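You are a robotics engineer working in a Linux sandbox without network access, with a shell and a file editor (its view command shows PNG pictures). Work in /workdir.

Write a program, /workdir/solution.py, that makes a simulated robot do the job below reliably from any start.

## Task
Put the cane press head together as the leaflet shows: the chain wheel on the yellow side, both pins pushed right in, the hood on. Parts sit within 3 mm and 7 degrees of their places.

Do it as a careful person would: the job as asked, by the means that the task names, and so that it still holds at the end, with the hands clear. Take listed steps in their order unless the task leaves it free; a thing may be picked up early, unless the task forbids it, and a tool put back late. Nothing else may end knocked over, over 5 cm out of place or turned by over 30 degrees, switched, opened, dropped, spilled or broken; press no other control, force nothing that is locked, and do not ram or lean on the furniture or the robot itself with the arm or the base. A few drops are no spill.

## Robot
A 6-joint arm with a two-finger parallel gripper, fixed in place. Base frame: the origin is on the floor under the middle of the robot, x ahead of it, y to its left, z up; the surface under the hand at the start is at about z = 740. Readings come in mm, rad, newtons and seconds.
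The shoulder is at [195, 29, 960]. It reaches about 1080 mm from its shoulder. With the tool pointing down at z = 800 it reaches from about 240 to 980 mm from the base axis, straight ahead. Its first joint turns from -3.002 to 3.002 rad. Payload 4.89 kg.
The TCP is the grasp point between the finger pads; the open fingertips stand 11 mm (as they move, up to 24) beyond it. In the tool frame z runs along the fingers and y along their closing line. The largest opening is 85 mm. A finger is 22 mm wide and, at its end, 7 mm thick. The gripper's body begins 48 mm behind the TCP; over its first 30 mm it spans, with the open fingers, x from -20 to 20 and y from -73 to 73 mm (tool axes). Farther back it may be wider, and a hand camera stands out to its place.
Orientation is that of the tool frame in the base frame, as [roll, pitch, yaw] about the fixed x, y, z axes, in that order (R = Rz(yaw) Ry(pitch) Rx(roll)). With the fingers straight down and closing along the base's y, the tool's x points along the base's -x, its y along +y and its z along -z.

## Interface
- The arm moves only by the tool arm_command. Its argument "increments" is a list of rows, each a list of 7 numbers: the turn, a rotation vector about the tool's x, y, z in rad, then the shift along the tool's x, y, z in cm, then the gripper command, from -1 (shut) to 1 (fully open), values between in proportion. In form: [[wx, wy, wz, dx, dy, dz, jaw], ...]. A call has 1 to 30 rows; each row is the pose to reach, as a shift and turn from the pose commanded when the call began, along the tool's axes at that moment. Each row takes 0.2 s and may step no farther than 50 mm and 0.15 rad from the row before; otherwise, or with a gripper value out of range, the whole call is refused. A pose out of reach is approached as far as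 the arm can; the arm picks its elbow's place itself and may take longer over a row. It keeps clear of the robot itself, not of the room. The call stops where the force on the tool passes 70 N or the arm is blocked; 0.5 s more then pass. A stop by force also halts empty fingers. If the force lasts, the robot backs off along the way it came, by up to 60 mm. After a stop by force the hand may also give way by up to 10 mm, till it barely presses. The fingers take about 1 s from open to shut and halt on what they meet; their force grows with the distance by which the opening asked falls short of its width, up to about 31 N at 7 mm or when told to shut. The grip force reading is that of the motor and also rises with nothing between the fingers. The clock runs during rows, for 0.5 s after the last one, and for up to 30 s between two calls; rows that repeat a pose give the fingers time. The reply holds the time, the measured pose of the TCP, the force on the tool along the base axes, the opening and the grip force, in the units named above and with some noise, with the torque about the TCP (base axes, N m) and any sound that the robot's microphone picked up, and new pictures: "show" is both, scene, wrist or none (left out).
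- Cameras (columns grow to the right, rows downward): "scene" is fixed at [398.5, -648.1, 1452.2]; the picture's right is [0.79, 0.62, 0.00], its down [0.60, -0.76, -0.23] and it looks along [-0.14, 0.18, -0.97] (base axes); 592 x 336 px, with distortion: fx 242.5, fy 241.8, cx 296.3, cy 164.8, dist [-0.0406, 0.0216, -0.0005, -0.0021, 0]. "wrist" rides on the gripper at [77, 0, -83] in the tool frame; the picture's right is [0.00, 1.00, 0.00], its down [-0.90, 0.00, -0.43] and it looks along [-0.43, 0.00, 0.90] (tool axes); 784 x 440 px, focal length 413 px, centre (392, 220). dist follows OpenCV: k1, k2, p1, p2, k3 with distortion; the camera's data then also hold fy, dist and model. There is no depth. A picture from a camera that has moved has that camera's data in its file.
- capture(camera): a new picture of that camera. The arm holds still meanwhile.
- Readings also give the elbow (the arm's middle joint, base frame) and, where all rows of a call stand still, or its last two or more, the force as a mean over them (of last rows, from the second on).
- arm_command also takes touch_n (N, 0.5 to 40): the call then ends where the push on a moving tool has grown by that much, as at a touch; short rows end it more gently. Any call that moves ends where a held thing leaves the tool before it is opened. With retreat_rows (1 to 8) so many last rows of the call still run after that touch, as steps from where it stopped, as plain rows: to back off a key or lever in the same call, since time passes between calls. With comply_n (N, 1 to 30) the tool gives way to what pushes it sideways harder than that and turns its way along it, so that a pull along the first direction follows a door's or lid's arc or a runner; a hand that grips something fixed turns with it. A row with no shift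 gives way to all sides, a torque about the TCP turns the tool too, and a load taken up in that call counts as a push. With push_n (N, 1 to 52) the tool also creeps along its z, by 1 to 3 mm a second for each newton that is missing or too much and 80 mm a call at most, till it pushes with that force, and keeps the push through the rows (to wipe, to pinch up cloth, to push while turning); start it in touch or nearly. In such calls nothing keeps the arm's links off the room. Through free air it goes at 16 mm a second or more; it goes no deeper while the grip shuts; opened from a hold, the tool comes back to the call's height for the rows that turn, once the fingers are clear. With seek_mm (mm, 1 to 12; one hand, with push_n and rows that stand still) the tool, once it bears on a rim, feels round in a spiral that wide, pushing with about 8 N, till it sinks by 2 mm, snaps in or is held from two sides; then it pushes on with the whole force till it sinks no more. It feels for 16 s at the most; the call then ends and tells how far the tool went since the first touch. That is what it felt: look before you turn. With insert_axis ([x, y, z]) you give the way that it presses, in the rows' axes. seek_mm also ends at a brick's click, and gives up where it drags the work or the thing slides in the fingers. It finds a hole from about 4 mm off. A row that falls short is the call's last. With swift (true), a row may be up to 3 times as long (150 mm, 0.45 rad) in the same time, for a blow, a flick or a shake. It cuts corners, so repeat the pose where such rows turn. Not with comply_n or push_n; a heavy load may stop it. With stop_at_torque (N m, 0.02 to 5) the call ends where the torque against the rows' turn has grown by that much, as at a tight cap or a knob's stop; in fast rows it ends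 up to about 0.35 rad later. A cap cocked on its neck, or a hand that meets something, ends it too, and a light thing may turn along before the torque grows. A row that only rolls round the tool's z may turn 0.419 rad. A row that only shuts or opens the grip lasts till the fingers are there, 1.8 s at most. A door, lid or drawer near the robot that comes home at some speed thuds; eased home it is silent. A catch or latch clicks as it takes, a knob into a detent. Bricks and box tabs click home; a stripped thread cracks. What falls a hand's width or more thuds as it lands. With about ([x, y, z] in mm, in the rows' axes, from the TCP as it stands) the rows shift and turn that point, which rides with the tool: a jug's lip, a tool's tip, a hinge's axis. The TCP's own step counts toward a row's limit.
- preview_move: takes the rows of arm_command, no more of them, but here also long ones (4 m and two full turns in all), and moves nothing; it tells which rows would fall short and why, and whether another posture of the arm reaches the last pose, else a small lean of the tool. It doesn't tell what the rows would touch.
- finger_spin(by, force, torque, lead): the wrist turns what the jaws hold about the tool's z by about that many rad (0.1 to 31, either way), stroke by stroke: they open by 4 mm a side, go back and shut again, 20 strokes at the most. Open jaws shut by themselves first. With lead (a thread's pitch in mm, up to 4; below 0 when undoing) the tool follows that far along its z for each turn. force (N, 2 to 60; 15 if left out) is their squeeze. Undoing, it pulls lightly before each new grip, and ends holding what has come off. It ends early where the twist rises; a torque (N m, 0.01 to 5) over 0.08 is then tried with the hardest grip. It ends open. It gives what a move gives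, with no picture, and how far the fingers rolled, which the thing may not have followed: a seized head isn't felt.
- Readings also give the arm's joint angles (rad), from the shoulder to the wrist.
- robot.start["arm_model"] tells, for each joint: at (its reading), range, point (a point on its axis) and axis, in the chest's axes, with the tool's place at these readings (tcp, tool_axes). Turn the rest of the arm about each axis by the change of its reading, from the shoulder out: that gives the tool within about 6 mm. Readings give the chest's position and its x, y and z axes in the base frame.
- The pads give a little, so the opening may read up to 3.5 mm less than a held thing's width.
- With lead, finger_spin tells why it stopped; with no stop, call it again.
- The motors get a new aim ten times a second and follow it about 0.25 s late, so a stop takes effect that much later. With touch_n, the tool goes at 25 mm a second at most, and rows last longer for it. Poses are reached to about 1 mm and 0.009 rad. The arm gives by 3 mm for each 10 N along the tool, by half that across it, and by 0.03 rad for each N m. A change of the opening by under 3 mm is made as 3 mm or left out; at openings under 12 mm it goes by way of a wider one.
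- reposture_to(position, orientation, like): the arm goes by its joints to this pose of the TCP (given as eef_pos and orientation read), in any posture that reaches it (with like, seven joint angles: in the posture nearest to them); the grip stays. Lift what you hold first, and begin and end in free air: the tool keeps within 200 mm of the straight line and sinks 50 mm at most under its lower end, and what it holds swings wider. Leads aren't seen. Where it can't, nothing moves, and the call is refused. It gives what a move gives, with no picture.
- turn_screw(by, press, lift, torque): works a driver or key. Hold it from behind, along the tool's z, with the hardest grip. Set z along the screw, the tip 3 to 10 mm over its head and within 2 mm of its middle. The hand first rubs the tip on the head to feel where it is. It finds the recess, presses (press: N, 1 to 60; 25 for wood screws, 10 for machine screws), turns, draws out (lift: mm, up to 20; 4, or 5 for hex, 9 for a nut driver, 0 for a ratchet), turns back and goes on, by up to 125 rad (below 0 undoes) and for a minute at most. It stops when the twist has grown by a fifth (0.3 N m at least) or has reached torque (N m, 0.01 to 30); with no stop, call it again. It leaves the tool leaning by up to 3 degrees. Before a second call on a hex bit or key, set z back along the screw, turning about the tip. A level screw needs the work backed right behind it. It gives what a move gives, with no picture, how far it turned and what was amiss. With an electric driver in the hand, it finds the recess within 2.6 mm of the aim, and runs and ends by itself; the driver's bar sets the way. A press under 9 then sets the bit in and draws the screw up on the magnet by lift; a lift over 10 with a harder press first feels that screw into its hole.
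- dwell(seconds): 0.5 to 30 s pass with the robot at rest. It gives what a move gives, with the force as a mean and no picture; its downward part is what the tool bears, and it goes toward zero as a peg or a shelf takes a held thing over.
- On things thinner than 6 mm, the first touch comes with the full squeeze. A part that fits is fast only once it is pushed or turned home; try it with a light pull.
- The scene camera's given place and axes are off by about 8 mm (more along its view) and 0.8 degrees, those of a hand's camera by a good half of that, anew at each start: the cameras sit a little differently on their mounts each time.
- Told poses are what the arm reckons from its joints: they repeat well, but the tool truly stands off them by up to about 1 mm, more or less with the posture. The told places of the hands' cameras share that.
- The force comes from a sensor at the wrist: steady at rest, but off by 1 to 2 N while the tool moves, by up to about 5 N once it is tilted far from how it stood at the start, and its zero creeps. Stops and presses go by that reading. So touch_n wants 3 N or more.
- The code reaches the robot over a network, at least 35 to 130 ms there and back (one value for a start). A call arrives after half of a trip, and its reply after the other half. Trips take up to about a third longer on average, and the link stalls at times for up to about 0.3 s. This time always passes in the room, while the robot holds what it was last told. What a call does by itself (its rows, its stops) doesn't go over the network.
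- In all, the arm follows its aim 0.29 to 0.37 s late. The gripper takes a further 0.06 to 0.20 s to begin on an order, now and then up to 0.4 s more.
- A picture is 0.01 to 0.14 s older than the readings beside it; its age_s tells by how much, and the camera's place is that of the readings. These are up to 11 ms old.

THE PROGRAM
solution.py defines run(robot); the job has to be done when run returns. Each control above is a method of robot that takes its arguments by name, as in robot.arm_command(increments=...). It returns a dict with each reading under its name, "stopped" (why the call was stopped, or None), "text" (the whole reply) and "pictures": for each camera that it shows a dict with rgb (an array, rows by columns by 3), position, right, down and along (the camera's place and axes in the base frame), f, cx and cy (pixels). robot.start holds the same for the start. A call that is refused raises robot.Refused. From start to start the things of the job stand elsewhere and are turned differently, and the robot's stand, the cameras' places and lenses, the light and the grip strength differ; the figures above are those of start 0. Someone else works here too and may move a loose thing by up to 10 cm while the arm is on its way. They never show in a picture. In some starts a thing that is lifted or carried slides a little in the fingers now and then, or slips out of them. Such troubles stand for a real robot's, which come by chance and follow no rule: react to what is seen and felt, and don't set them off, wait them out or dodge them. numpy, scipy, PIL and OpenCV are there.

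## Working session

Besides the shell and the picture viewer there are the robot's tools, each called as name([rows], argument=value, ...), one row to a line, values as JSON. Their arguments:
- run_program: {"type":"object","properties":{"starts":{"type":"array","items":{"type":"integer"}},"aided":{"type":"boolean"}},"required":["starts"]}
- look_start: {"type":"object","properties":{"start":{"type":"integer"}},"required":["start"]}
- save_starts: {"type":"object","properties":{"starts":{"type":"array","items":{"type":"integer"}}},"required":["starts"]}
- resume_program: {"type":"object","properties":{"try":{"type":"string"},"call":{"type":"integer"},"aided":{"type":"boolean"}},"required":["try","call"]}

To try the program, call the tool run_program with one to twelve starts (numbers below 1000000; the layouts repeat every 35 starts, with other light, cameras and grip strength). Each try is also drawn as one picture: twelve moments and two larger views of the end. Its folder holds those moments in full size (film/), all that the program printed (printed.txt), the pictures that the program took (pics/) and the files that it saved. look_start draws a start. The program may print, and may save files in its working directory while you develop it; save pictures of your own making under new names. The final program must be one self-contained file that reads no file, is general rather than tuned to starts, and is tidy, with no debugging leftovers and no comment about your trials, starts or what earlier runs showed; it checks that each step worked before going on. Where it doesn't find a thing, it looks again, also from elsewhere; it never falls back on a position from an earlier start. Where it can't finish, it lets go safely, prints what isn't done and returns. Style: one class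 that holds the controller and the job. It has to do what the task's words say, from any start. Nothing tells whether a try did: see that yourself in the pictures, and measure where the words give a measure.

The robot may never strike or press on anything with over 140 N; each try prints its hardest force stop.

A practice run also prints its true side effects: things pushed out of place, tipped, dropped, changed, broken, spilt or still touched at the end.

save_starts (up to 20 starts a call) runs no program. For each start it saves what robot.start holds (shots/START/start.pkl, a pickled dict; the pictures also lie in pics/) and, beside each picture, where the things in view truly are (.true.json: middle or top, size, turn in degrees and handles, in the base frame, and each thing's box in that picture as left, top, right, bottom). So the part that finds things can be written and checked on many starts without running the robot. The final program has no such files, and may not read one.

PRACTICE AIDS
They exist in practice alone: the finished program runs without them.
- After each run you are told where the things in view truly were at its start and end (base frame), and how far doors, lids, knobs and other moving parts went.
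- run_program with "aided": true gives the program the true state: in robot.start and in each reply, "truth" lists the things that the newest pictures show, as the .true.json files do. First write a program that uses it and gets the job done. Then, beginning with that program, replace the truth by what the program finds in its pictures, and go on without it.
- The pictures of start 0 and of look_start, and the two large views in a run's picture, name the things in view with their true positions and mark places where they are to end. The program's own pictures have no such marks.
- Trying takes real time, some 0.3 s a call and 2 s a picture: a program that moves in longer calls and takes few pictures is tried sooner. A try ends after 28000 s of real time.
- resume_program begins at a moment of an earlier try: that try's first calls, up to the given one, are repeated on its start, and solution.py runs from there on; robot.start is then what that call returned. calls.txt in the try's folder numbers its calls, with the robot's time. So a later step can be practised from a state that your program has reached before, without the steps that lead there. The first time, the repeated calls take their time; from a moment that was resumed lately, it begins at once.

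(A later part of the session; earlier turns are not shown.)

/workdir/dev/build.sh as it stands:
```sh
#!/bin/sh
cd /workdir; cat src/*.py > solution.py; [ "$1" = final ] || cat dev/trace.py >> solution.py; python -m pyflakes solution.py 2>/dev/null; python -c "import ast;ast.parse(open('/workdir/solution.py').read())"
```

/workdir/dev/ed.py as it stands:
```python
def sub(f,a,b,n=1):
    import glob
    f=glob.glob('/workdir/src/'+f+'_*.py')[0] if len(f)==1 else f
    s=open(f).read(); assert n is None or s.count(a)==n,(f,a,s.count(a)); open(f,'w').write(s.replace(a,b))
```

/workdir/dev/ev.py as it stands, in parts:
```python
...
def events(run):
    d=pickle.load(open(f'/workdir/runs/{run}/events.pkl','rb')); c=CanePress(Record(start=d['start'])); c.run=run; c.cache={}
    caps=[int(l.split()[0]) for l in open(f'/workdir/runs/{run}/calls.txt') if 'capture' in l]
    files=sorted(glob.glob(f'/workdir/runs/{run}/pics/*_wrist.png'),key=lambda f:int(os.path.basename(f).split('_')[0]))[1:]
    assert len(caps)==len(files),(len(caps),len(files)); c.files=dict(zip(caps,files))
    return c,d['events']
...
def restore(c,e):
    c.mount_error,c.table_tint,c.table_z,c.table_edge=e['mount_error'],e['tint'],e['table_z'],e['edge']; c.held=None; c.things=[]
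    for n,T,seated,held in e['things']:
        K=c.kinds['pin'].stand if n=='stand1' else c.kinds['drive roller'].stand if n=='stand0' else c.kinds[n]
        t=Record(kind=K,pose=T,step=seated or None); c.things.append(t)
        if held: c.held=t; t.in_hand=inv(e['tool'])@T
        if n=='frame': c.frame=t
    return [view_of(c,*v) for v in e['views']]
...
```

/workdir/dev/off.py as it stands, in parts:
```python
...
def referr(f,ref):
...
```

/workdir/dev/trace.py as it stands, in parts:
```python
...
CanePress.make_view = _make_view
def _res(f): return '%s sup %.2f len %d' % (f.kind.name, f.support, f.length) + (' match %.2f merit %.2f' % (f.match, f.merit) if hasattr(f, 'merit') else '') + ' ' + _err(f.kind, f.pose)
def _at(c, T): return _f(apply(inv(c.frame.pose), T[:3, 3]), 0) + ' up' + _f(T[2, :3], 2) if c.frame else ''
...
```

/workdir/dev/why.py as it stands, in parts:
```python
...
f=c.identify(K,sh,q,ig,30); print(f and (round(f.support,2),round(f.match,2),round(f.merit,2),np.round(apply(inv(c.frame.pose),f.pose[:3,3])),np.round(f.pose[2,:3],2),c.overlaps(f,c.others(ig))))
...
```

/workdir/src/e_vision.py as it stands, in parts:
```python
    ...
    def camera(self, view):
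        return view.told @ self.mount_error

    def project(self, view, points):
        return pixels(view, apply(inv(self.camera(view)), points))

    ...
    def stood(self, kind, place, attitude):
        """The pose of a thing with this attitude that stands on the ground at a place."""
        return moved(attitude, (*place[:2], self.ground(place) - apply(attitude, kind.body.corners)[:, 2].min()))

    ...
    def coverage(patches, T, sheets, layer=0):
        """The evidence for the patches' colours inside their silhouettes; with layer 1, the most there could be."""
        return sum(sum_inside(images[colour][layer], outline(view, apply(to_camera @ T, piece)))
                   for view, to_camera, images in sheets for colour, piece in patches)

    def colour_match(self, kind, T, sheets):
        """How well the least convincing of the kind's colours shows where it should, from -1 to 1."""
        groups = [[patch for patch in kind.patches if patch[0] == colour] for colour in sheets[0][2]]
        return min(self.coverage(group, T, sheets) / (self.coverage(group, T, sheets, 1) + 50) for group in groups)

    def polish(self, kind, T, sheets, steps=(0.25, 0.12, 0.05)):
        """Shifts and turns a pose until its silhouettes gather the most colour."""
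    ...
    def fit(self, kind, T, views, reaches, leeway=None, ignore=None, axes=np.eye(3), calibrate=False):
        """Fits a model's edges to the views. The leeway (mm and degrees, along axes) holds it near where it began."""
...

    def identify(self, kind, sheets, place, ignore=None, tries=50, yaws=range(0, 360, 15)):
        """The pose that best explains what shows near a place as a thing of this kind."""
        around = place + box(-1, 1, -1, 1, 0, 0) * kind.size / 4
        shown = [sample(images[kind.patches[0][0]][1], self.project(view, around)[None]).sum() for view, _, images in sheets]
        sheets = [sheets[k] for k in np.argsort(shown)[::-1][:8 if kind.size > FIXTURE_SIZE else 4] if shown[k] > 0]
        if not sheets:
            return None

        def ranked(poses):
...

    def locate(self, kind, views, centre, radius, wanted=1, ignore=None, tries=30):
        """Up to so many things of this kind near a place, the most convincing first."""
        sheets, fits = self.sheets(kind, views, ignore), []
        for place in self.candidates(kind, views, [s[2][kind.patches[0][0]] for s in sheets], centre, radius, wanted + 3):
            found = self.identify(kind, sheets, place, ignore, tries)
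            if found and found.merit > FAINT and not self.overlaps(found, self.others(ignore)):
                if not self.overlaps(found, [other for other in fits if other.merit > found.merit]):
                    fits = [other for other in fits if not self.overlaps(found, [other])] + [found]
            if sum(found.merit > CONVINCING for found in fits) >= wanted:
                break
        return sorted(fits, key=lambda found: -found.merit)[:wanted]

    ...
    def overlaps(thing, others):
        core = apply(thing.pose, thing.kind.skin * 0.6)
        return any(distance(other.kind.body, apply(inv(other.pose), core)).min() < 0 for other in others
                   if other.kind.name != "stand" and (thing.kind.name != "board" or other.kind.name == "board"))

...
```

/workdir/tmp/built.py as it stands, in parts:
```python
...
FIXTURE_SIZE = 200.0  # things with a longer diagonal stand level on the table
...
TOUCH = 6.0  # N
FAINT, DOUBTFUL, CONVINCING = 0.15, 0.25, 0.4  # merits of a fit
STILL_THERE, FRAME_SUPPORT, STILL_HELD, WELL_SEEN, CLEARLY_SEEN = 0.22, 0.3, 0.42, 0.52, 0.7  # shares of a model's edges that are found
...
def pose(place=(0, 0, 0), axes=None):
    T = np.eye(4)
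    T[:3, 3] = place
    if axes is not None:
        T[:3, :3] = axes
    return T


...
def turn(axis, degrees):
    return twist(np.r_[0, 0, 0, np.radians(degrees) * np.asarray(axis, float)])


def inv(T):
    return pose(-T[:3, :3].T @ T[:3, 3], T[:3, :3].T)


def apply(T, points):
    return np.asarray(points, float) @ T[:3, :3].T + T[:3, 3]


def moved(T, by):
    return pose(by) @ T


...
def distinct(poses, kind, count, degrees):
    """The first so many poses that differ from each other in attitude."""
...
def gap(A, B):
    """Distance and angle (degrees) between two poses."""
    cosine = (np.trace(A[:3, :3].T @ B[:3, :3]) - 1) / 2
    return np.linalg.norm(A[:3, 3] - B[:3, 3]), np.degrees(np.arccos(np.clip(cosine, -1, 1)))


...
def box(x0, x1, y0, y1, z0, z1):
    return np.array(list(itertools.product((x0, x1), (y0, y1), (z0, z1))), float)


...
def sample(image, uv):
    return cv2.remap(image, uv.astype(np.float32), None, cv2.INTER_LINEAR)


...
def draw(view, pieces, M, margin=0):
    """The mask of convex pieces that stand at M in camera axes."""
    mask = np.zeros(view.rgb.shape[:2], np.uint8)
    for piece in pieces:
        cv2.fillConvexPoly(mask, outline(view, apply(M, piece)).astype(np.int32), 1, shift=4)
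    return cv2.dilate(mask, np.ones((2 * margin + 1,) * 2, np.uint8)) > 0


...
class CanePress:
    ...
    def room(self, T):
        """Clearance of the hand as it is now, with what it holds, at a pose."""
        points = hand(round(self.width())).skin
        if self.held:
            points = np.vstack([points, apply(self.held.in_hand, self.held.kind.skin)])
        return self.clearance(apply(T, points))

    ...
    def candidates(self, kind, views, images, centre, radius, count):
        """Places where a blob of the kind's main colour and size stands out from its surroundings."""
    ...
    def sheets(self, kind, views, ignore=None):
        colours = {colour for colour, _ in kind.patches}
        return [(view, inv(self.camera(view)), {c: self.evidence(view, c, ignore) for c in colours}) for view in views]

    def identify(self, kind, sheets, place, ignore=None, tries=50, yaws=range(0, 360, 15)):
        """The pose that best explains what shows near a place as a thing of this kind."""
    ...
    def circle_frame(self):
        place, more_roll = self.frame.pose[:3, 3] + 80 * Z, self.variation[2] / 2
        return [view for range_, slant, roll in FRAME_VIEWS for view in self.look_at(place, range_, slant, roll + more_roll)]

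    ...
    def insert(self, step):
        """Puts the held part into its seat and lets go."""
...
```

```bash
cd /workdir; export OMP_NUM_THREADS=1 OPENBLAS_NUM_THREADS=1; PYTHONPATH=dev python - <<'E'
from ed import sub
sub('g','''        if self.frame:
            views = self.circle_frame()''','''        if self.calibrated:
            views = self.circle_frame()''')
sub('g','''        self.table_z = found.pose[2, 3]
''','''        self.table_z, self.calibrated = found.pose[2, 3], True
''')
sub('d','''        self.mount_error = np.eye(4)
''','''        self.mount_error = np.eye(4)
        self.calibrated = False
''')
sub('g','''        places = [self.frame.pose[:3, 3]] if self.frame else []
        for picture in () if self.frame else self.robot.start["pictures"].values():
''','''        places = [self.frame.pose[:3, 3]] if self.calibrated else []
        for picture in self.robot.start["pictures"].values():
''')
E
sed -i 's/^    A=finals(pickle.load(open(f\[:-9\]+.events.pkl.,.rb.))\[.events.\]); d=np.linalg.norm(A,axis=1)/    try: A=finals(pickle.load(open(f[:-9]+"events.pkl","rb"))["events"]); d=np.linalg.norm(A,axis=1)\n    except Exception: d=np.zeros(0)/' dev/sum.py; cat dev/sum.py dev/reloc.py dev/why.py dev/tr.sh; dev/tr.sh 015_start20 "isn't where" 12; dev/tr.sh 015_start18 "isn't where" 12
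```

```text
# one compact report a run: anomalies in the trace, and true final offsets
import sys,re; sys.path.insert(0,'/workdir/dev')
from final import *
np.set_printoptions(linewidth=200,precision=1,suppress=True)
for p in sys.argv[1:]:
  for f in sorted(glob.glob(f'/workdir/runs/{p}/trace.txt'),key=os.path.getmtime):
    run=f.split('/')[-2]; out=[]; part=''; creeps=0
    for l in open(f):
        w=l.split(); t=' '.join(w[2:]); n=[float(x) for x in re.findall(r'-?\d+\.?\d*',t)]
        def say(s): out.append(f'{w[0]} {part[:6]}: {s}')
        if t.startswith('do '): part=t[3:]
        if t.startswith('RAISE'): say(t[6:].replace('the ','').replace(' out of fingers',''))
        elif t.startswith('insert'): creeps=0
        elif t.startswith('in hand'):
            creeps+=1
            if creeps>1: say('RETRY')
            if max(map(abs,n[6:9]))>2.2 or abs(n[4])>3: say('hand %s tilt %.0f %s'%(n[6:9],n[4],t[t.find('err'):]))
        elif t.startswith('seat [') and (np.linalg.norm(n[:3])>1.5 or np.linalg.norm(n[3:])>3): say(t)
        elif t.startswith('seat False'): say('empty seat')
        elif t.startswith('reseat'): say('reseat')
        elif t.startswith('rest'): say(t[:26])
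        elif t.startswith('direct') and n and (n[0]-n[3]/25>4 or n[3]>45): say(t[:42])
        elif t.startswith('identify') and (not n or n[3]<0.4): say('id '+(' '.join(w[3:4]+w[-12:-3]) if n else 'None'))
        elif w[1]=='STOP' and 'force on the tool changed' not in l and 'left the tool' not in l: say(l.strip()[:110])
    try: A=finals(pickle.load(open(f[:-9]+"events.pkl","rb"))["events"]); d=np.linalg.norm(A,axis=1)
    except Exception: d=np.zeros(0)
    print(run,'true off',d); print('   '+' | '.join(out)[:1500])
# replays the surveys of runs and compares with the truth
import sys; sys.path.insert(0,'/workdir/dev')
from ev import *
def resurvey(c,E,verbose=False):
    out=[]
    calls=sorted({e['call'] for e in E if e['tag']=='locate' and e['kind']=='board'})
    for call in calls:
        es=[e for e in E if e['tag']=='locate' and e['call']==call]; e=[x for x in es if x['kind']=='board'][0]
        V=restore(c,e); n0=min(v.n for v in V)
        TR=truths([x['truth'] or [] for x in E if n0<=x['call']<=call]+[[t for L in e.get('seen',[]) for t in L]])
        row=[]
        for x in es:
            if x['kind'] in('frame',): continue
            K=c.kinds[x['kind']]; wanted=2 if K.name=='board' else sum(s.name==K.name for s in leaflet_steps())-sum(t[0]==K.name and t[2] for t in x['things'])
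            F=c.locate(K,V,c.frame.pose[:3,3],600,wanted)
            for f in F:
                c.note(f,f.pose); c.things.append(f); d=min([gap(f.pose,P)[0] for P in x['poses']],default=999)
                if verbose or d>3 or f.merit<0.4: row.append('%s %.2f/%.2f%s'%(K.name[:6],f.merit,f.match,' NEW%s'%np.round(apply(inv(c.frame.pose),f.pose[:3,3])) if d>3 else ''))
            if len(F)<wanted: row.append('MISSING '+K.name)
        print(c.run,call,' | '.join(row))
if __name__=='__main__':
    for p in sys.argv[1:]:
        for f in sorted(glob.glob(f'/workdir/runs/{p}/events.pkl')):
            c,E=events(f.split('/')[-2]); resurvey(c,E)
# why.py run call kind x y : shows the views of a survey round a place (frame axes), with the evidence
import sys; sys.path.insert(0,'/workdir/dev')
from ev import *
c,E=events(sys.argv[1]); e=[x for x in E if x['call']==int(sys.argv[2]) and x['kind']==sys.argv[3] and x['tag'] in('locate','identify')][0]
V=restore(c,e); K=c.kinds[sys.argv[3]]; p=apply(c.frame.pose,(float(sys.argv[4]),float(sys.argv[5]),18)); col=K.patches[0][0]
ig=min([t for t in c.things if t.kind is K and not t.step],key=lambda t:gap(t.pose,pose(p))[0],default=None) if e['tag']=='identify' else None
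sh=c.sheets(K,V,ig)
P=c.candidates(K,V,[s[2][col] for s in sh],c.frame.pose[:3,3],600,8); print([np.round(apply(inv(c.frame.pose),q)[:2]).tolist() for q in P])
q=min(P,key=lambda q:np.linalg.norm(q-p),default=p); q=q if np.linalg.norm(q-p)<30 else p
f=c.identify(K,sh,q,ig,30); print(f and (round(f.support,2),round(f.match,2),round(f.merit,2),np.round(apply(inv(c.frame.pose),f.pose[:3,3])),np.round(f.pose[2,:3],2),c.overlaps(f,c.others(ig))))
t=Record(kind=K,pose=pose(p)); A=[];B=[];C=[]
for v,_,im in sh:
    uv=c.project(v,p)
    if 0<uv[0]<784 and 0<uv[1]<440 and len(A)<6:
        A.append(crop(c,v,t,210,plain=True)); C.append(crop(c,v,t,210,[f]) if f else A[-1]); w=Record(**vars(v)); w.rgb=np.dstack([im[col][0]*127+128]*3); B.append(crop(c,w,t,210,plain=True))
grid(A+C+B,len(A),'/workdir/tmp/o.png')
#!/bin/sh
# tr.sh run from-pattern [lines]
sed -n "/$2/,\$p" /workdir/runs/$1/trace.txt | grep -v "^[0-9]* [0-9]*s *\(inspect\|pick\|insert\|calibrate\|track_frame\|measure_grip\|view_seat\)" | sed -E 's/the force on the tool changed.*lies on the r/touch/; s/ +/ /g' | cut -c1-140 | head -${3:-60}
82 181s RAISE the bronze bearing isn't where it was
82 181s back_off 
82 181s survey cpu 36
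82 181s find_frame 
90 196s fit frame sup 0.65 len 11749 err[0 -2 -0] tilt0 moved [-0.3 -0.2 -0.8 0.0 0.0 0.2]
106 217s fit frame sup 0.59 len 22738 err[0 -1 -0] tilt0 moved [0.1 0.0 0.1 0.0 0.0 -0.2]
106 217s identify leaflet sup 0.62 len 3386 match 0.68 merit 0.49 err[-1 0 0] tilt0[-8 305 1] up[-0.00 -0.00 1.00]
106 217s identify leaflet sup 0.62 len 3386 match 0.68 merit 0.49 err[-1 0 0] tilt0[-8 305 1] up[-0.00 -0.00 1.00]
106 217s identify leaflet sup 0.62 len 3386 match 0.68 merit 0.49 err[-1 0 0] tilt0[-8 305 1] up[-0.00 -0.00 1.00]
106 217s locate board 0.51 [-302 -16 -1] up[-0.00 0.00 1.00] | 0.37 [250 -4 -1] up[0.00 0.00 1.00]
106 217s locate hood 0.49 [173 -122 29] up[0.00 0.01 1.00]
106 217s locate drive roller 0.35 [249 7 38] up[-0.00 0.12 0.99]
84 203s RAISE the bronze bearing isn't where it was
84 203s back_off 
84 203s survey cpu 41
84 203s find_frame 
92 217s fit frame sup 0.72 len 11246 err[0 1 1] tilt0 moved [-0.3 0.2 0.6 0.0 -0.0 -0.2]
108 238s fit frame sup 0.69 len 19521 err[0 1 0] tilt0 moved [0.1 -0.0 -0.0 -0.0 0.0 0.1]
108 238s identify leaflet sup 0.57 len 3098 match 0.69 merit 0.45 err[-0 2 0] tilt0[70 226 0] up[0.00 -0.00 1.00]
108 238s identify leaflet sup 0.61 len 2892 match 0.72 merit 0.48 err[-0 2 1] tilt0[70 226 1] up[-0.00 -0.00 1.00]
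108 238s identify leaflet sup 0.59 len 3445 match 0.70 merit 0.48 err[-0 2 1] tilt0[70 226 1] up[0.00 -0.00 1.00]
108 238s locate board 0.59 [-288 -2 -1] up[-0.00 0.00 1.00] | 0.46 [242 -111 -2] up[0.00 0.00 1.00]
108 238s locate hood 0.65 [179 -215 28] up[-0.00 0.00 1.00]
108 238s locate drive roller 0.51 [243 -100 38] up[-0.01 0.13 0.99]
```

```bash
cd /workdir; export OMP_NUM_THREADS=1 OPENBLAS_NUM_THREADS=1; for s in 20 18; do grep -n "locate bronze\|identify bronze\|identify None\|RAISE" runs/015_start$s/trace.txt | cut -c1-170 | head -16; echo; done; dev/tr.sh 015_start18 "^21[0-9] " 14;  dev/tr.sh 015_start23 "^2[6-9] .*do pan" 14
```

```text
20:26 40s   locate bronze bearing 0.53 [-118 -174 11] up[-0.01 0.01 1.00] | 0.31 [555 532 14] up[-0.03 0.38 0.92]
65:66 149s    identify bronze bearing sup 0.71 len 1363 match 0.48 merit 0.56 err[0 -1 0] tilt0[-118 -174 11] up[0.01 0.01 1.00]
91:82 181s    RAISE the bronze bearing isn't where it was
109:106 217s   locate bronze bearing 0.37 [-288 -199 18] up[-0.34 0.92 -0.18]
112:110 242s    identify bronze bearing sup 0.71 len 1224 match 0.51 merit 0.56 err[1 -1 -1] tilt0[-288 -197 10] up[-0.01 0.00 1.00]

20:26 42s   locate bronze bearing 0.66 [-134 35 16] up[-0.50 0.00 0.87] | 0.40 [621 130 12] up[-0.32 0.14 -0.94]
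51:51 123s    identify bronze bearing sup 0.70 len 979 match 0.66 merit 0.61 err[-0 1 -1] tilt29[-134 35 15] up[-0.51 0.01 0.86]
65:66 164s    identify bronze bearing sup 0.77 len 1186 match 0.45 merit 0.58 err[-0 1 -0] tilt0[-480 -98 11] up[-0.00 0.00 1.00]
91:84 203s    RAISE the bronze bearing isn't where it was
109:108 238s   locate bronze bearing 0.29 [-391 181 20] up[0.43 0.90 0.01]
112:112 264s    identify bronze bearing sup 0.42 len 859 match 0.43 merit 0.30 err[2 -1 11] tilt0[-390 188 21] up[-0.32 0.94 -0.14]
113:114 268s    identify bronze bearing sup 0.76 len 1466 match 0.44 merit 0.62 err[-0 1 -0] tilt0[-393 189 10] up[-0.00 -0.00 1.00]
124:121 286s    RAISE the bronze bearing slipped out of the fingers
142:145 318s   locate bronze bearing 0.64 [-484 -14 10] up[-0.02 0.01 1.00]
145:149 341s    identify bronze bearing sup 0.76 len 1194 match 0.48 merit 0.60 err[-0 1 0] tilt0[-484 -14 11] up[-0.01 0.00 1.00]
233:215 490s    RAISE the grip on the nylon bearing failed

211 483s fit nylon bearing sup 0.79 len 711 err[-0 1 0] tilt0 moved [-0.0 -0.1 -0.0 -0.0 0.0 -0.1]
213 487s creep True left [-0.0 -0.1 0.4] F [-0.6 -0.0 1.4]
214 488s fingers 0 -> 0.0 F [0.1 0.2 1.1]
215 490s fingers 42 -> 41.6 F [-0.1 0.4 1.5]
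215 490s RAISE the grip on the nylon bearing failed
215 490s back_off 
216 492s survey cpu 101
216 492s find_frame 
225 508s fit frame sup 0.75 len 10219 err[0 1 0] tilt0 moved [-0.1 -0.1 0.3 0.0 0.0 0.1]
241 528s fit frame sup 0.67 len 20222 err[0 1 0] tilt0 moved [0.0 0.0 0.1 0.0 0.0 0.1]
241 528s identify leaflet sup 0.65 len 3487 match 0.73 merit 0.53 err[-0 2 1] tilt0[69 226 1] up[0.00 -0.00 1.00]
241 528s identify leaflet sup 0.65 len 3486 match 0.73 merit 0.53 err[-0 2 0] tilt0[69 226 1] up[-0.00 -0.00 1.00]
241 528s identify leaflet sup 0.64 len 3259 match 0.71 merit 0.51 err[-1 2 1] tilt0[69 226 1] up[0.00 -0.00 1.00]
241 528s locate board 0.57 [-288 -2 -1] up[-0.00 0.00 1.00] | 0.47 [242 -111 -1] up[0.00 0.00 1.00]
26 42s do pan cpu 27
30 70s identify pan sup 0.55 len 2469 match 0.81 merit 0.53 err[-0 0 1] tilt0[-342 -155 20] up[0.01 -0.00 1.00]
30 70s shake 0.55 -> 0.55 [0.0 0.0 0.0 0.0 0.0 0.0]
30 70s direct cost 1.2 lean 0/0 short 0 open 72 w 56
32 74s fit pan sup 0.49 len 1772 err[0 1 1] tilt0 moved [0.0 0.6 0.0 0.0 0.0 0.2]
34 78s creep True left [-0.1 0.3 -0.1] F [-0.2 -0.2 1.1]
35 80s fingers 0 -> 2.8 F [0.1 0.0 1.0]
36 82s fingers 72 -> 71.5 F [-0.3 -0.2 0.3]
36 82s RAISE the grip on the pan failed
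36 82s back_off 
37 84s survey cpu 29
37 84s find_frame 
45 98s fit frame sup 0.67 len 12700 err[-1 0 1] tilt0 moved [-0.2 0.3 0.2 0.0 -0.0 0.0]
61 120s fit frame sup 0.65 len 22901 err[-1 0 1] tilt0 moved [0.1 -0.0 -0.1 0.0 -0.0 0.1]
```

```bash
cd /workdir; export OMP_NUM_THREADS=1 OPENBLAS_NUM_THREADS=1; python dev/why.py 015_start20 26 "bronze bearing" 555 532; cp tmp/o.png tmp/o1.png; python dev/why.py 015_start20 26 "bronze bearing" -288 -197; cp tmp/o.png tmp/o2.png; python dev/why.py 015_start18 26 "bronze bearing" 621 130; cp tmp/o.png tmp/o3.png; python dev/why.py 015_start18 26 "bronze bearing" -393 189; cp tmp/o.png tmp/o4.png; python -c "
import cv2,numpy as np
cv2.imwrite('tmp/o.png',np.hstack([cv2.imread(f'tmp/o{i}.png') for i in (1,2,3,4)])[:,:1900])"
```

```text
[[-116.0, -174.0], [61.0, 1.0], [-288.0, -196.0], [545.0, 525.0], [536.0, 436.0], [-607.0, 496.0], [-598.0, 372.0], [-621.0, 347.0]]
(np.float64(0.47), 0.51, np.float64(0.31), array([555., 532.,  14.]), array([-0.03,  0.38,  0.92]), False)
[[-116.0, -174.0], [61.0, 1.0], [-288.0, -196.0], [545.0, 525.0], [536.0, 436.0], [-607.0, 496.0], [-598.0, 372.0], [-621.0, 347.0]]
(np.float64(0.4), 0.3, np.float64(0.26), array([-286., -197.,   14.]), array([-0.01,  0.86, -0.51]), False)
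[[-139.0, 35.0], [68.0, 1.0], [591.0, 115.0], [-392.0, 187.0], [609.0, 209.0], [482.0, -351.0]]
(np.float64(0.55), 0.58, np.float64(0.38), array([619., 133.,  13.]), array([ 0.02, -0.35, -0.94]), False)
[[-139.0, 35.0], [68.0, 1.0], [591.0, 115.0], [-392.0, 187.0], [609.0, 209.0], [482.0, -351.0]]
(np.float64(0.43), 0.36, np.float64(0.27), array([-389.,  181.,   25.]), array([-0.34,  0.94,  0.07]), False)
```

View /workdir/tmp/o.png

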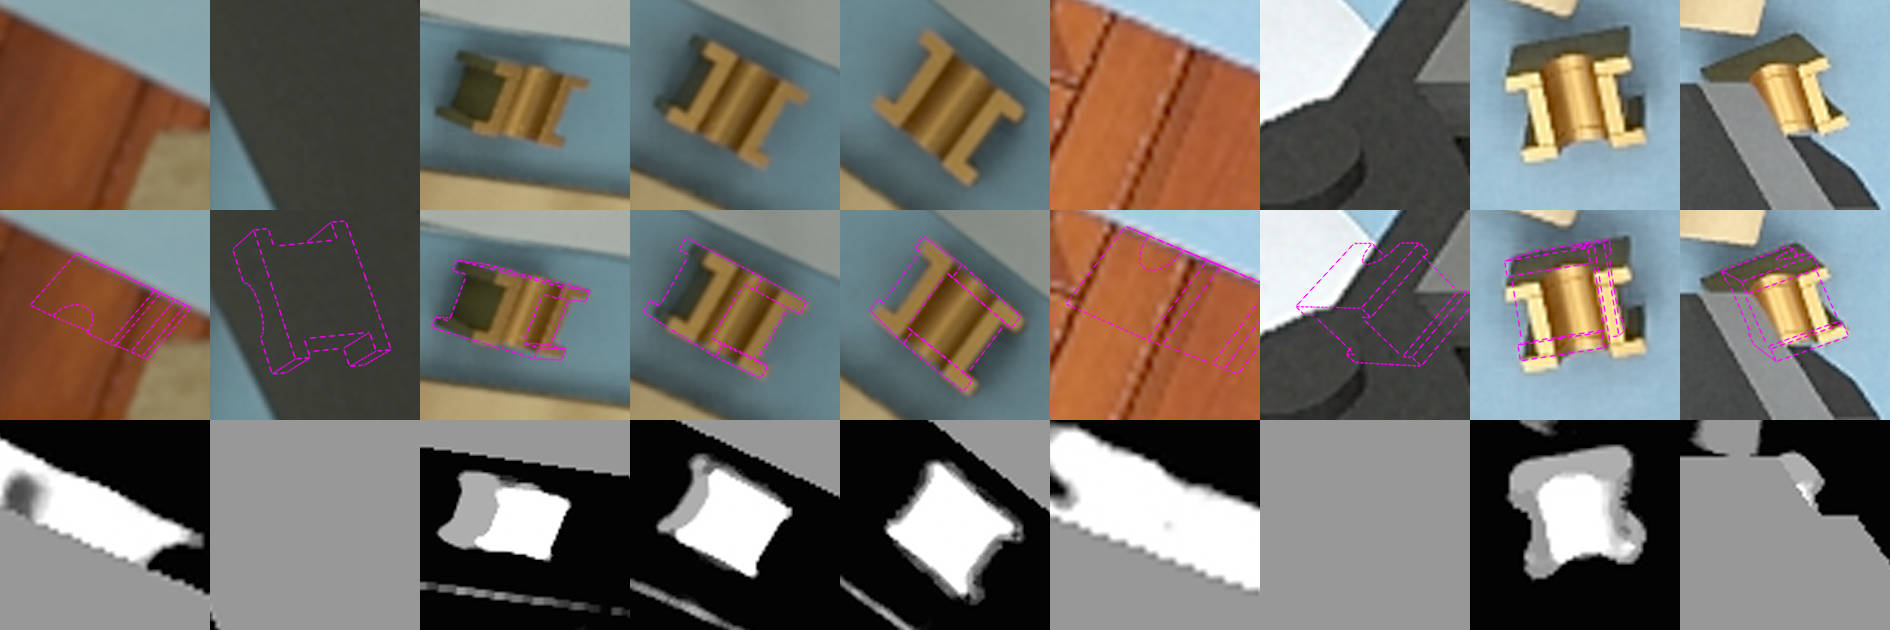

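```bash
cd /workdir; export OMP_NUM_THREADS=1 OPENBLAS_NUM_THREADS=1; PYTHONPATH=dev python - <<'E'
from ed import sub
sub('e','''            heights = (0, 25) if colour in ("bronze", "red") else (0,)  # the floor isn't of these colours
            top = np.vstack([np.insert(self.table_edge, 2, self.table_z + z, axis=1) for z in heights])
            image[~draw(view, [top], to_camera)] = 0
''','''            # A blob that only just overlaps the table's edge is a part; one that goes on beyond is the room.
            top, above = (np.insert(self.table_edge, 2, self.table_z + z, axis=1) for z in (0, 30))
            beyond = ~draw(view, [np.vstack([top, above])], to_camera)
            blobs = cv2.connectedComponents(((image > 0) | beyond).astype(np.uint8))[1]
            image[np.isin(blobs, np.unique(blobs[beyond])) & ~draw(view, [top], to_camera)] = 0
''')
E
cat > tmp/n10.py <<'E'
import sys; sys.path.insert(0,'/workdir/dev')
from ev import *
np.set_printoptions(precision=2,suppress=True,linewidth=200)
for run,call,x,y,tag in (('015_start20',26,-288,-197,'locate'),('015_start20',106,-288,-197,'locate'),('015_start18',26,-393,189,'locate'),('015_start18',108,-393,189,'locate'),('015_start18',112,-393,189,'identify'),('013_start5',26,-358,125,'locate')):
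    c,E=events(run); es=[e for e in E if e['kind']=='bronze bearing' and e['tag']==tag and abs(e['call']-call)<2]; e=es[0]
    V=restore(c,e); K=c.kinds['bronze bearing']; p=apply(c.frame.pose,(x,y,18))
    ig=min([t for t in c.things if t.kind is K and not t.step],key=lambda t:gap(t.pose,pose(p))[0],default=None) if tag=='identify' else None
    t=time.time(); sh=c.sheets(K,V,ig); t=time.time()-t
    P=c.candidates(K,V,[s[2]['bronze'] for s in sh],c.frame.pose[:3,3],600,8); print(run,call,'%.2fs'%t,[np.round(apply(inv(c.frame.pose),q)[:2]).tolist() for q in P])
    q=min(P,key=lambda q:np.linalg.norm(q-p),default=p)
    for tries in (30,50,100,300):
        t=time.time(); f=c.identify(K,sh,q,ig,tries); print('   ',tries,f and (round(f.support,2),round(f.match,2),round(f.merit,2),np.round(apply(inv(c.frame.pose),f.pose[:3,3])),np.round(f.pose[2,:3],2)),'%.1fs'%(time.time()-t))
E
python tmp/n10.py | sed 's/np.float64//g;s/array//g'
```

```text
015_start20 26 0.10s [[-116.0, -174.0], [61.0, 1.0], [-288.0, -196.0], [534.0, 388.0]]
    30 ((0.4), 0.3, (0.26), ([-286., -197.,   14.]), ([-0.01,  0.86, -0.51])) 0.6s
    50 ((0.72), 0.3, (0.53), ([-288., -197.,   10.]), ([0.01, 0.  , 1.  ])) 0.9s
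    100 ((0.72), 0.3, (0.53), ([-288., -197.,   10.]), ([0.01, 0.  , 1.  ])) 1.7s
    300 ((0.73), 0.3, (0.54), ([-288., -197.,   10.]), ([0.01, 0.  , 1.  ])) 5.6s
015_start20 106 0.08s [[-287.0, -200.0], [57.0, 1.0], [531.0, 384.0]]
    30 ((0.43), 0.61, (0.37), ([-288., -199.,   18.]), ([-0.34,  0.92, -0.18])) 0.5s
    50 ((0.43), 0.61, (0.36), ([-288., -199.,   18.]), ([-0.34,  0.92, -0.18])) 0.7s
    100 ((0.76), 0.37, (0.56), ([-288., -198.,   12.]), ([ 0., -0.,  1.])) 1.2s
    300 ((0.76), 0.37, (0.56), ([-288., -198.,   12.]), ([ 0., -0.,  1.])) 3.3s
015_start18 26 0.07s [[-139.0, 35.0], [68.0, 1.0], [-392.0, 187.0]]
    30 ((0.43), 0.36, (0.27), ([-389.,  181.,   25.]), ([-0.34,  0.94,  0.07])) 0.4s
    50 ((0.43), 0.36, (0.27), ([-389.,  181.,   25.]), ([-0.34,  0.94,  0.07])) 0.6s
    100 ((0.86), 0.2, (0.52), ([-393.,  190.,   10.]), ([-0.01,  0.  ,  1.  ])) 1.1s
    300 ((0.86), 0.2, (0.5), ([-393.,  190.,   10.]), ([-0.01,  0.  ,  1.  ])) 2.9s
015_start18 108 0.09s [[-390.0, 184.0], [59.0, 0.0]]
    30 ((0.42), 0.38, (0.29), ([-391.,  181.,   20.]), ([0.43, 0.9 , 0.01])) 0.4s
    50 ((0.42), 0.38, (0.27), ([-391.,  181.,   20.]), ([0.43, 0.9 , 0.01])) 0.6s
    100 ((0.49), 0.28, (0.3), ([-392.,  188.,   10.]), ([-0.3 , -0.  ,  0.95])) 1.1s
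    300 ((0.85), 0.23, (0.57), ([-393.,  190.,   10.]), ([0.01, 0.  , 1.  ])) 3.0s
015_start18 112 0.01s [[-392.0, 187.0]]
    30 ((0.78), 0.39, (0.58), ([-393.,  189.,   10.]), ([-0.  , -0.01,  1.  ])) 0.5s
    50 ((0.78), 0.39, (0.58), ([-393.,  189.,   10.]), ([-0.  , -0.01,  1.  ])) 0.7s
    100 ((0.78), 0.39, (0.58), ([-393.,  189.,   10.]), ([0.  , 0.01, 1.  ])) 1.2s
    300 ((0.78), 0.39, (0.58), ([-393.,  189.,   10.]), ([0.  , 0.01, 1.  ])) 3.4s
013_start5 26 0.07s [[-397.0, -114.0], [70.0, 0.0], [-350.0, 123.0]]
    30 ((0.38), 0.1, (0.19), ([-357.,  123.,   13.]), ([-0.08,  0.24,  0.97])) 0.7s
    50 ((0.38), 0.1, (0.18), ([-357.,  123.,   13.]), ([-0.08,  0.24,  0.97])) 1.0s
    100 ((0.76), 0.09, (0.52), ([-358.,  125.,   10.]), ([-0.01,  0.01,  1.  ])) 1.7s
    300 ((0.76), 0.09, (0.53), ([-358.,  125.,   10.]), ([ 0.01, -0.01,  1.  ])) 4.9s
```

```bash
cd /workdir; export OMP_NUM_THREADS=1 OPENBLAS_NUM_THREADS=1; PYTHONPATH=dev python - <<'E'
from ed import sub
s=open('src/e_vision.py').read()
a=s.index('    def identify('); b=s.index('    def locate(')
s=s[:a]+'''    def best_fit(self, kind, starts, sheets, ignore):
        """Fits the model's edges from each start, and returns the fit with the most merit."""
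        views, large = [sheet[0] for sheet in sheets], kind.size > FIXTURE_SIZE
        scale = max(1.0, min(view.f / gap(self.camera(view), starts[0])[0] for view in views))
        reaches = np.array([14, 10, 6, 4] if large else [5.5, 4, 2.5]) * scale
        fits = [self.fit(kind, T, views if large else views[:3], reaches.round(), ignore=ignore) for T in starts]
        starts = distinct([found.pose for found in sorted(fits, key=lambda found: -found.score)], kind, 5, 6)
        starts += [starts[0] @ turn(X, 180)] * (len(kind.rests) > 1)
        fits = [self.fit(kind, T, views, (4, 3, 2, 2, 1.5), ignore=ignore) for T in starts]
        for found in fits:
            found.merit = (found.score / (max(other.length for other in fits) + 3 * kind.size * scale)
                           + 0.3 * self.colour_match(kind, found.pose, sheets))
        return max(fits, key=lambda found: found.merit)

    def identify(self, kind, sheets, place, ignore=None, yaws=range(0, 360, 15)):
        """The pose that best explains what shows near a place as a thing of this kind."""
        around = place + box(-1, 1, -1, 1, 0, 0) * kind.size / 4
        shown = [sample(images[kind.patches[0][0]][1], self.project(view, around)[None]).sum() for view, _, images in sheets]
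        sheets = [sheets[k] for k in np.argsort(shown)[::-1][:8 if kind.size > FIXTURE_SIZE else 4] if shown[k] > 0]
        if not sheets:
            return None

        def ranked(poses):
            return sorted(poses, key=lambda T: -self.coverage(kind.patches, T, sheets))

        blocky, known = len(kind.rests) > 1, [ignore.pose] if ignore else []
        tilts = kind.tilts if blocky else kind.tilts[:1]
        attitudes = distinct([turn(Z, yaw) @ tilt @ rest for rest in kind.rests for tilt in tilts for yaw in yaws], kind, 999, 2)
        starts = ranked(moved(self.stood(kind, place, A), offset) for A in attitudes for offset in kind.offsets)
        first = self.polish(kind, starts[0], sheets)
        starts = ranked(moved(T, (first - starts[0])[:3, 3] * (1, 1, 0)) for T in starts)
        if not blocky:
            starts = ranked(self.polish(kind, T, sheets) for T in starts[:3] + distinct(starts, kind, 4, 25)[1:])
            return self.best_fit(kind, starts + [starts[0] @ tilt for tilt in kind.tilts[1:]] + known, sheets, ignore)
        if self.colour_match(kind, first, sheets) < -0.25:
            return None
        best, others = None, sorted(starts[30:], key=lambda T: np.abs(T[2, :3]).max() < 0.99)
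        for batch in (starts[:30], others[:60], others[60:110]):
            if batch and (best is None or FAINT < best.merit < BEYOND_DOUBT):
                known = [best.pose] if best else known
                best = self.best_fit(kind, [self.polish(kind, T, sheets, (0.1,)) for T in batch] + known, sheets, ignore)
        return best

'''+s[b:]
open('src/e_vision.py','w').write(s)
sub('e','wanted=1, ignore=None, tries=30):','wanted=1):')
sub('e','''self.sheets(kind, views, ignore), []
        for place''','''self.sheets(kind, views), []
        for place''')
sub('e','self.identify(kind, sheets, place, ignore, tries)','self.identify(kind, sheets, place)')
sub('e','not self.overlaps(found, self.others(ignore))','not self.overlaps(found, self.others())')
sub('a','FAINT, DOUBTFUL, CONVINCING = 0.15, 0.25, 0.4 ','FAINT, DOUBTFUL, CONVINCING, BEYOND_DOUBT = 0.15, 0.25, 0.4, 0.5 ')
sub('dev/trace.py',"' match %.2f merit %.2f' % (f.match, f.merit) if hasattr(f, 'merit')","' match 0 merit %.2f' % f.merit if hasattr(f, 'merit')")
sub('dev/reloc.py',"'%s %.2f/%.2f%s'%(K.name[:6],f.merit,f.match,","'%s %.2f%s'%(K.name[:6],f.merit,")
sub('dev/reloc.py',"print(c.run,call,' | '.join(row))","print(c.run,call,'%.0fs'%(time.process_time()-t0),' | '.join(row),flush=True)")
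sub('dev/reloc.py',"        row=[]\n","        row=[]; t0=time.process_time()\n")
sub('dev/why.py',"ig,30)","ig)"); sub('dev/why.py',"round(f.match,2),","")
E
grep -n "\.match" src/*.py; (python dev/reloc.py '013*' '014*' > tmp/a0.txt 2>&1 & python dev/reloc.py '015*' > tmp/a1.txt 2>&1; wait); cat tmp/a0.txt tmp/a1.txt
```

```text
013_start10 26 10s 
013_start11 26 10s drive  0.27
013_start12 26 11s 
013_start13 26 15s drive  0.40 | bronze 0.22
013_start2 26 19s drive  0.36 | pan 0.59 NEW[-400. -128.   20.] | bronze 0.48 NEW[-372.  210.   11.] | bronze 0.44 NEW[-463.  100.   16.]
013_start2 82 15s drive  0.33 | bronze 0.55 NEW[-464.  100.   16.]
013_start3 26 9s 
013_start3 177 6s 
013_start5 26 15s bronze 0.52 NEW[-358.  125.   10.] | bronze 0.47 NEW[-402. -115.   10.]
013_start7 26 11s board 0.39
013_start7 83 8s 
013_start7 180 8s 
013_start7 215 8s 
013_start7 254 9s 
014_start14 26 10s bronze 0.60 NEW[-295. -206.   11.]
014_start14 103 11s 
014_start15 26 11s 
015_start16 26 9s 
015_start16 57 9s 
015_start16 146 8s 
015_start16 181 8s 
015_start16 351 4s 
015_start17 26 9s 
015_start18 26 11s drive  0.33 | bronze 0.52 NEW[-393.  190.    9.]
015_start18 108 11s bronze 0.59 NEW[-393.  190.   10.]
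015_start18 145 8s 
015_start18 241 6s 
015_start20 26 14s drive  0.33 | bronze 0.55 NEW[-288. -197.   10.]
015_start20 106 15s board 0.37 | drive  0.35 | bronze 0.57 NEW[-288. -198.   12.]
015_start21 26 9s board 0.36
015_start21 209 5s 
015_start22 26 11s 
015_start23 26 14s board 0.32 | bronze 0.58 NEW[ 6. 97. 11.]
015_start23 61 19s board 0.39
015_start24 26 13s drive  0.39
015_start25 26 10s drive  0.39
```

```bash
cd /workdir; export OMP_NUM_THREADS=1 OPENBLAS_NUM_THREADS=1; cat > dev/reid.py <<'E'
# replays the inspections of runs
import sys; sys.path.insert(0,'/workdir/dev')
from ev import *
M={}
for p in sys.argv[1:]:
  for f in sorted(glob.glob(f'/workdir/runs/{p}/events.pkl')):
    c,E=events(f.split('/')[-2])
    for e in E:
        if e['tag']!='identify' or e['where']!='inspect' or not e['views']: continue
        V=restore(c,e); K=c.kinds[e['kind']]; p=e['start'][:3,3]
        ig=min([t for t in c.things if t.kind is K and not t.step],key=lambda t:gap(t.pose,pose(p))[0])
        t=time.process_time(); g=c.identify(K,c.sheets(K,V,ig),p,ig); t=time.process_time()-t
        M.setdefault(K.name,[]).append((g.merit if g else 0,t))
        if g is None or e['pose'] is None: print(c.run,e['call'],K.name,g and g.merit,e['pose'] is None); continue
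        d,a,_=referr(g,[Record(kind=K,pose=e['pose'])])
        if d>2 or a>4 or g.merit<0.42: print(c.run,e['call'],K.name,'%.2f moved %.1f %.0f'%(g.merit,d,a),np.round(g.pose[2,:3],2),flush=True)
for k,v in M.items(): v=np.array(v); print(k,len(v),np.percentile(v[:,0],[0,10,50,100]).round(2),'t %.1f'%v[:,1].mean())
E
(python dev/reid.py '013*' '014*' > tmp/a0.txt 2>&1 & python dev/reid.py '015*' > tmp/a1.txt 2>&1; wait); cat tmp/a0.txt tmp/a1.txt
```

```text
013_start10 91 drive roller 0.39 moved 0.0 0 [-0.    0.4   0.92]
013_start11 91 drive roller 0.36 moved 0.0 0 [-0.01  0.36  0.93]
013_start11 93 drive roller 0.38 moved 0.0 0 [-0.   -0.3   0.95]
013_start11 95 drive roller 0.38 moved 0.0 0 [-0.    0.73  0.68]
013_start2 30 pan 0.63 moved 3.7 1 [-0. -0.  1.]
013_start2 130 drive roller 0.36 moved 0.0 0 [0.   0.02 1.  ]
013_start2 132 drive roller 0.39 moved 0.0 0 [-0.    0.06  1.  ]
013_start2 134 drive roller 0.37 moved 0.0 0 [-0.    0.13  0.99]
013_start3 105 drive roller 0.40 moved 0.0 0 [-0.02 -0.05  1.  ]
013_start7 127 drive roller 0.39 moved 0.0 0 [-0.    0.5   0.87]
pan 10 [0.47 0.48 0.53 0.63] t 0.2
bronze bearing 23 [0.43 0.5  0.54 0.63] t 0.8
drive roller 16 [0.36 0.37 0.4  0.5 ] t 0.4
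nylon bearing 28 [0.53 0.55 0.59 0.72] t 0.6
plain roller 10 [0.47 0.48 0.51 0.56] t 0.2
cap bearing 21 [0.44 0.48 0.51 0.61] t 1.1
pin 20 [0.44 0.46 0.49 0.54] t 0.2
hood 10 [0.43 0.43 0.51 0.55] t 0.2
015_start18 112 bronze bearing 0.58 moved 11.5 115 [0.   0.01 1.  ]
015_start20 274 pin 0.39 moved 0.0 0 [-0.02 -0.07  1.  ]
015_start21 73 bronze bearing 0.42 moved 0.0 0 [-0.46 -0.02  0.89]
pan 13 [0.46 0.47 0.53 0.62] t 0.2
bronze bearing 25 [0.42 0.49 0.56 0.62] t 0.9
drive roller 9 [0.44 0.45 0.45 0.51] t 0.4
nylon bearing 19 [0.52 0.55 0.58 0.76] t 0.7
plain roller 9 [0.49 0.51 0.56 0.61] t 0.2
cap bearing 25 [0.44 0.48 0.54 0.67] t 1.0
pin 19 [0.39 0.43 0.49 0.58] t 0.3
hood 9 [0.47 0.49 0.5  0.59] t 0.3
```

```bash
cd /workdir; dev/build.sh; python -m pyflakes solution.py 2>/dev/null | head
```

```text
(no output)
```

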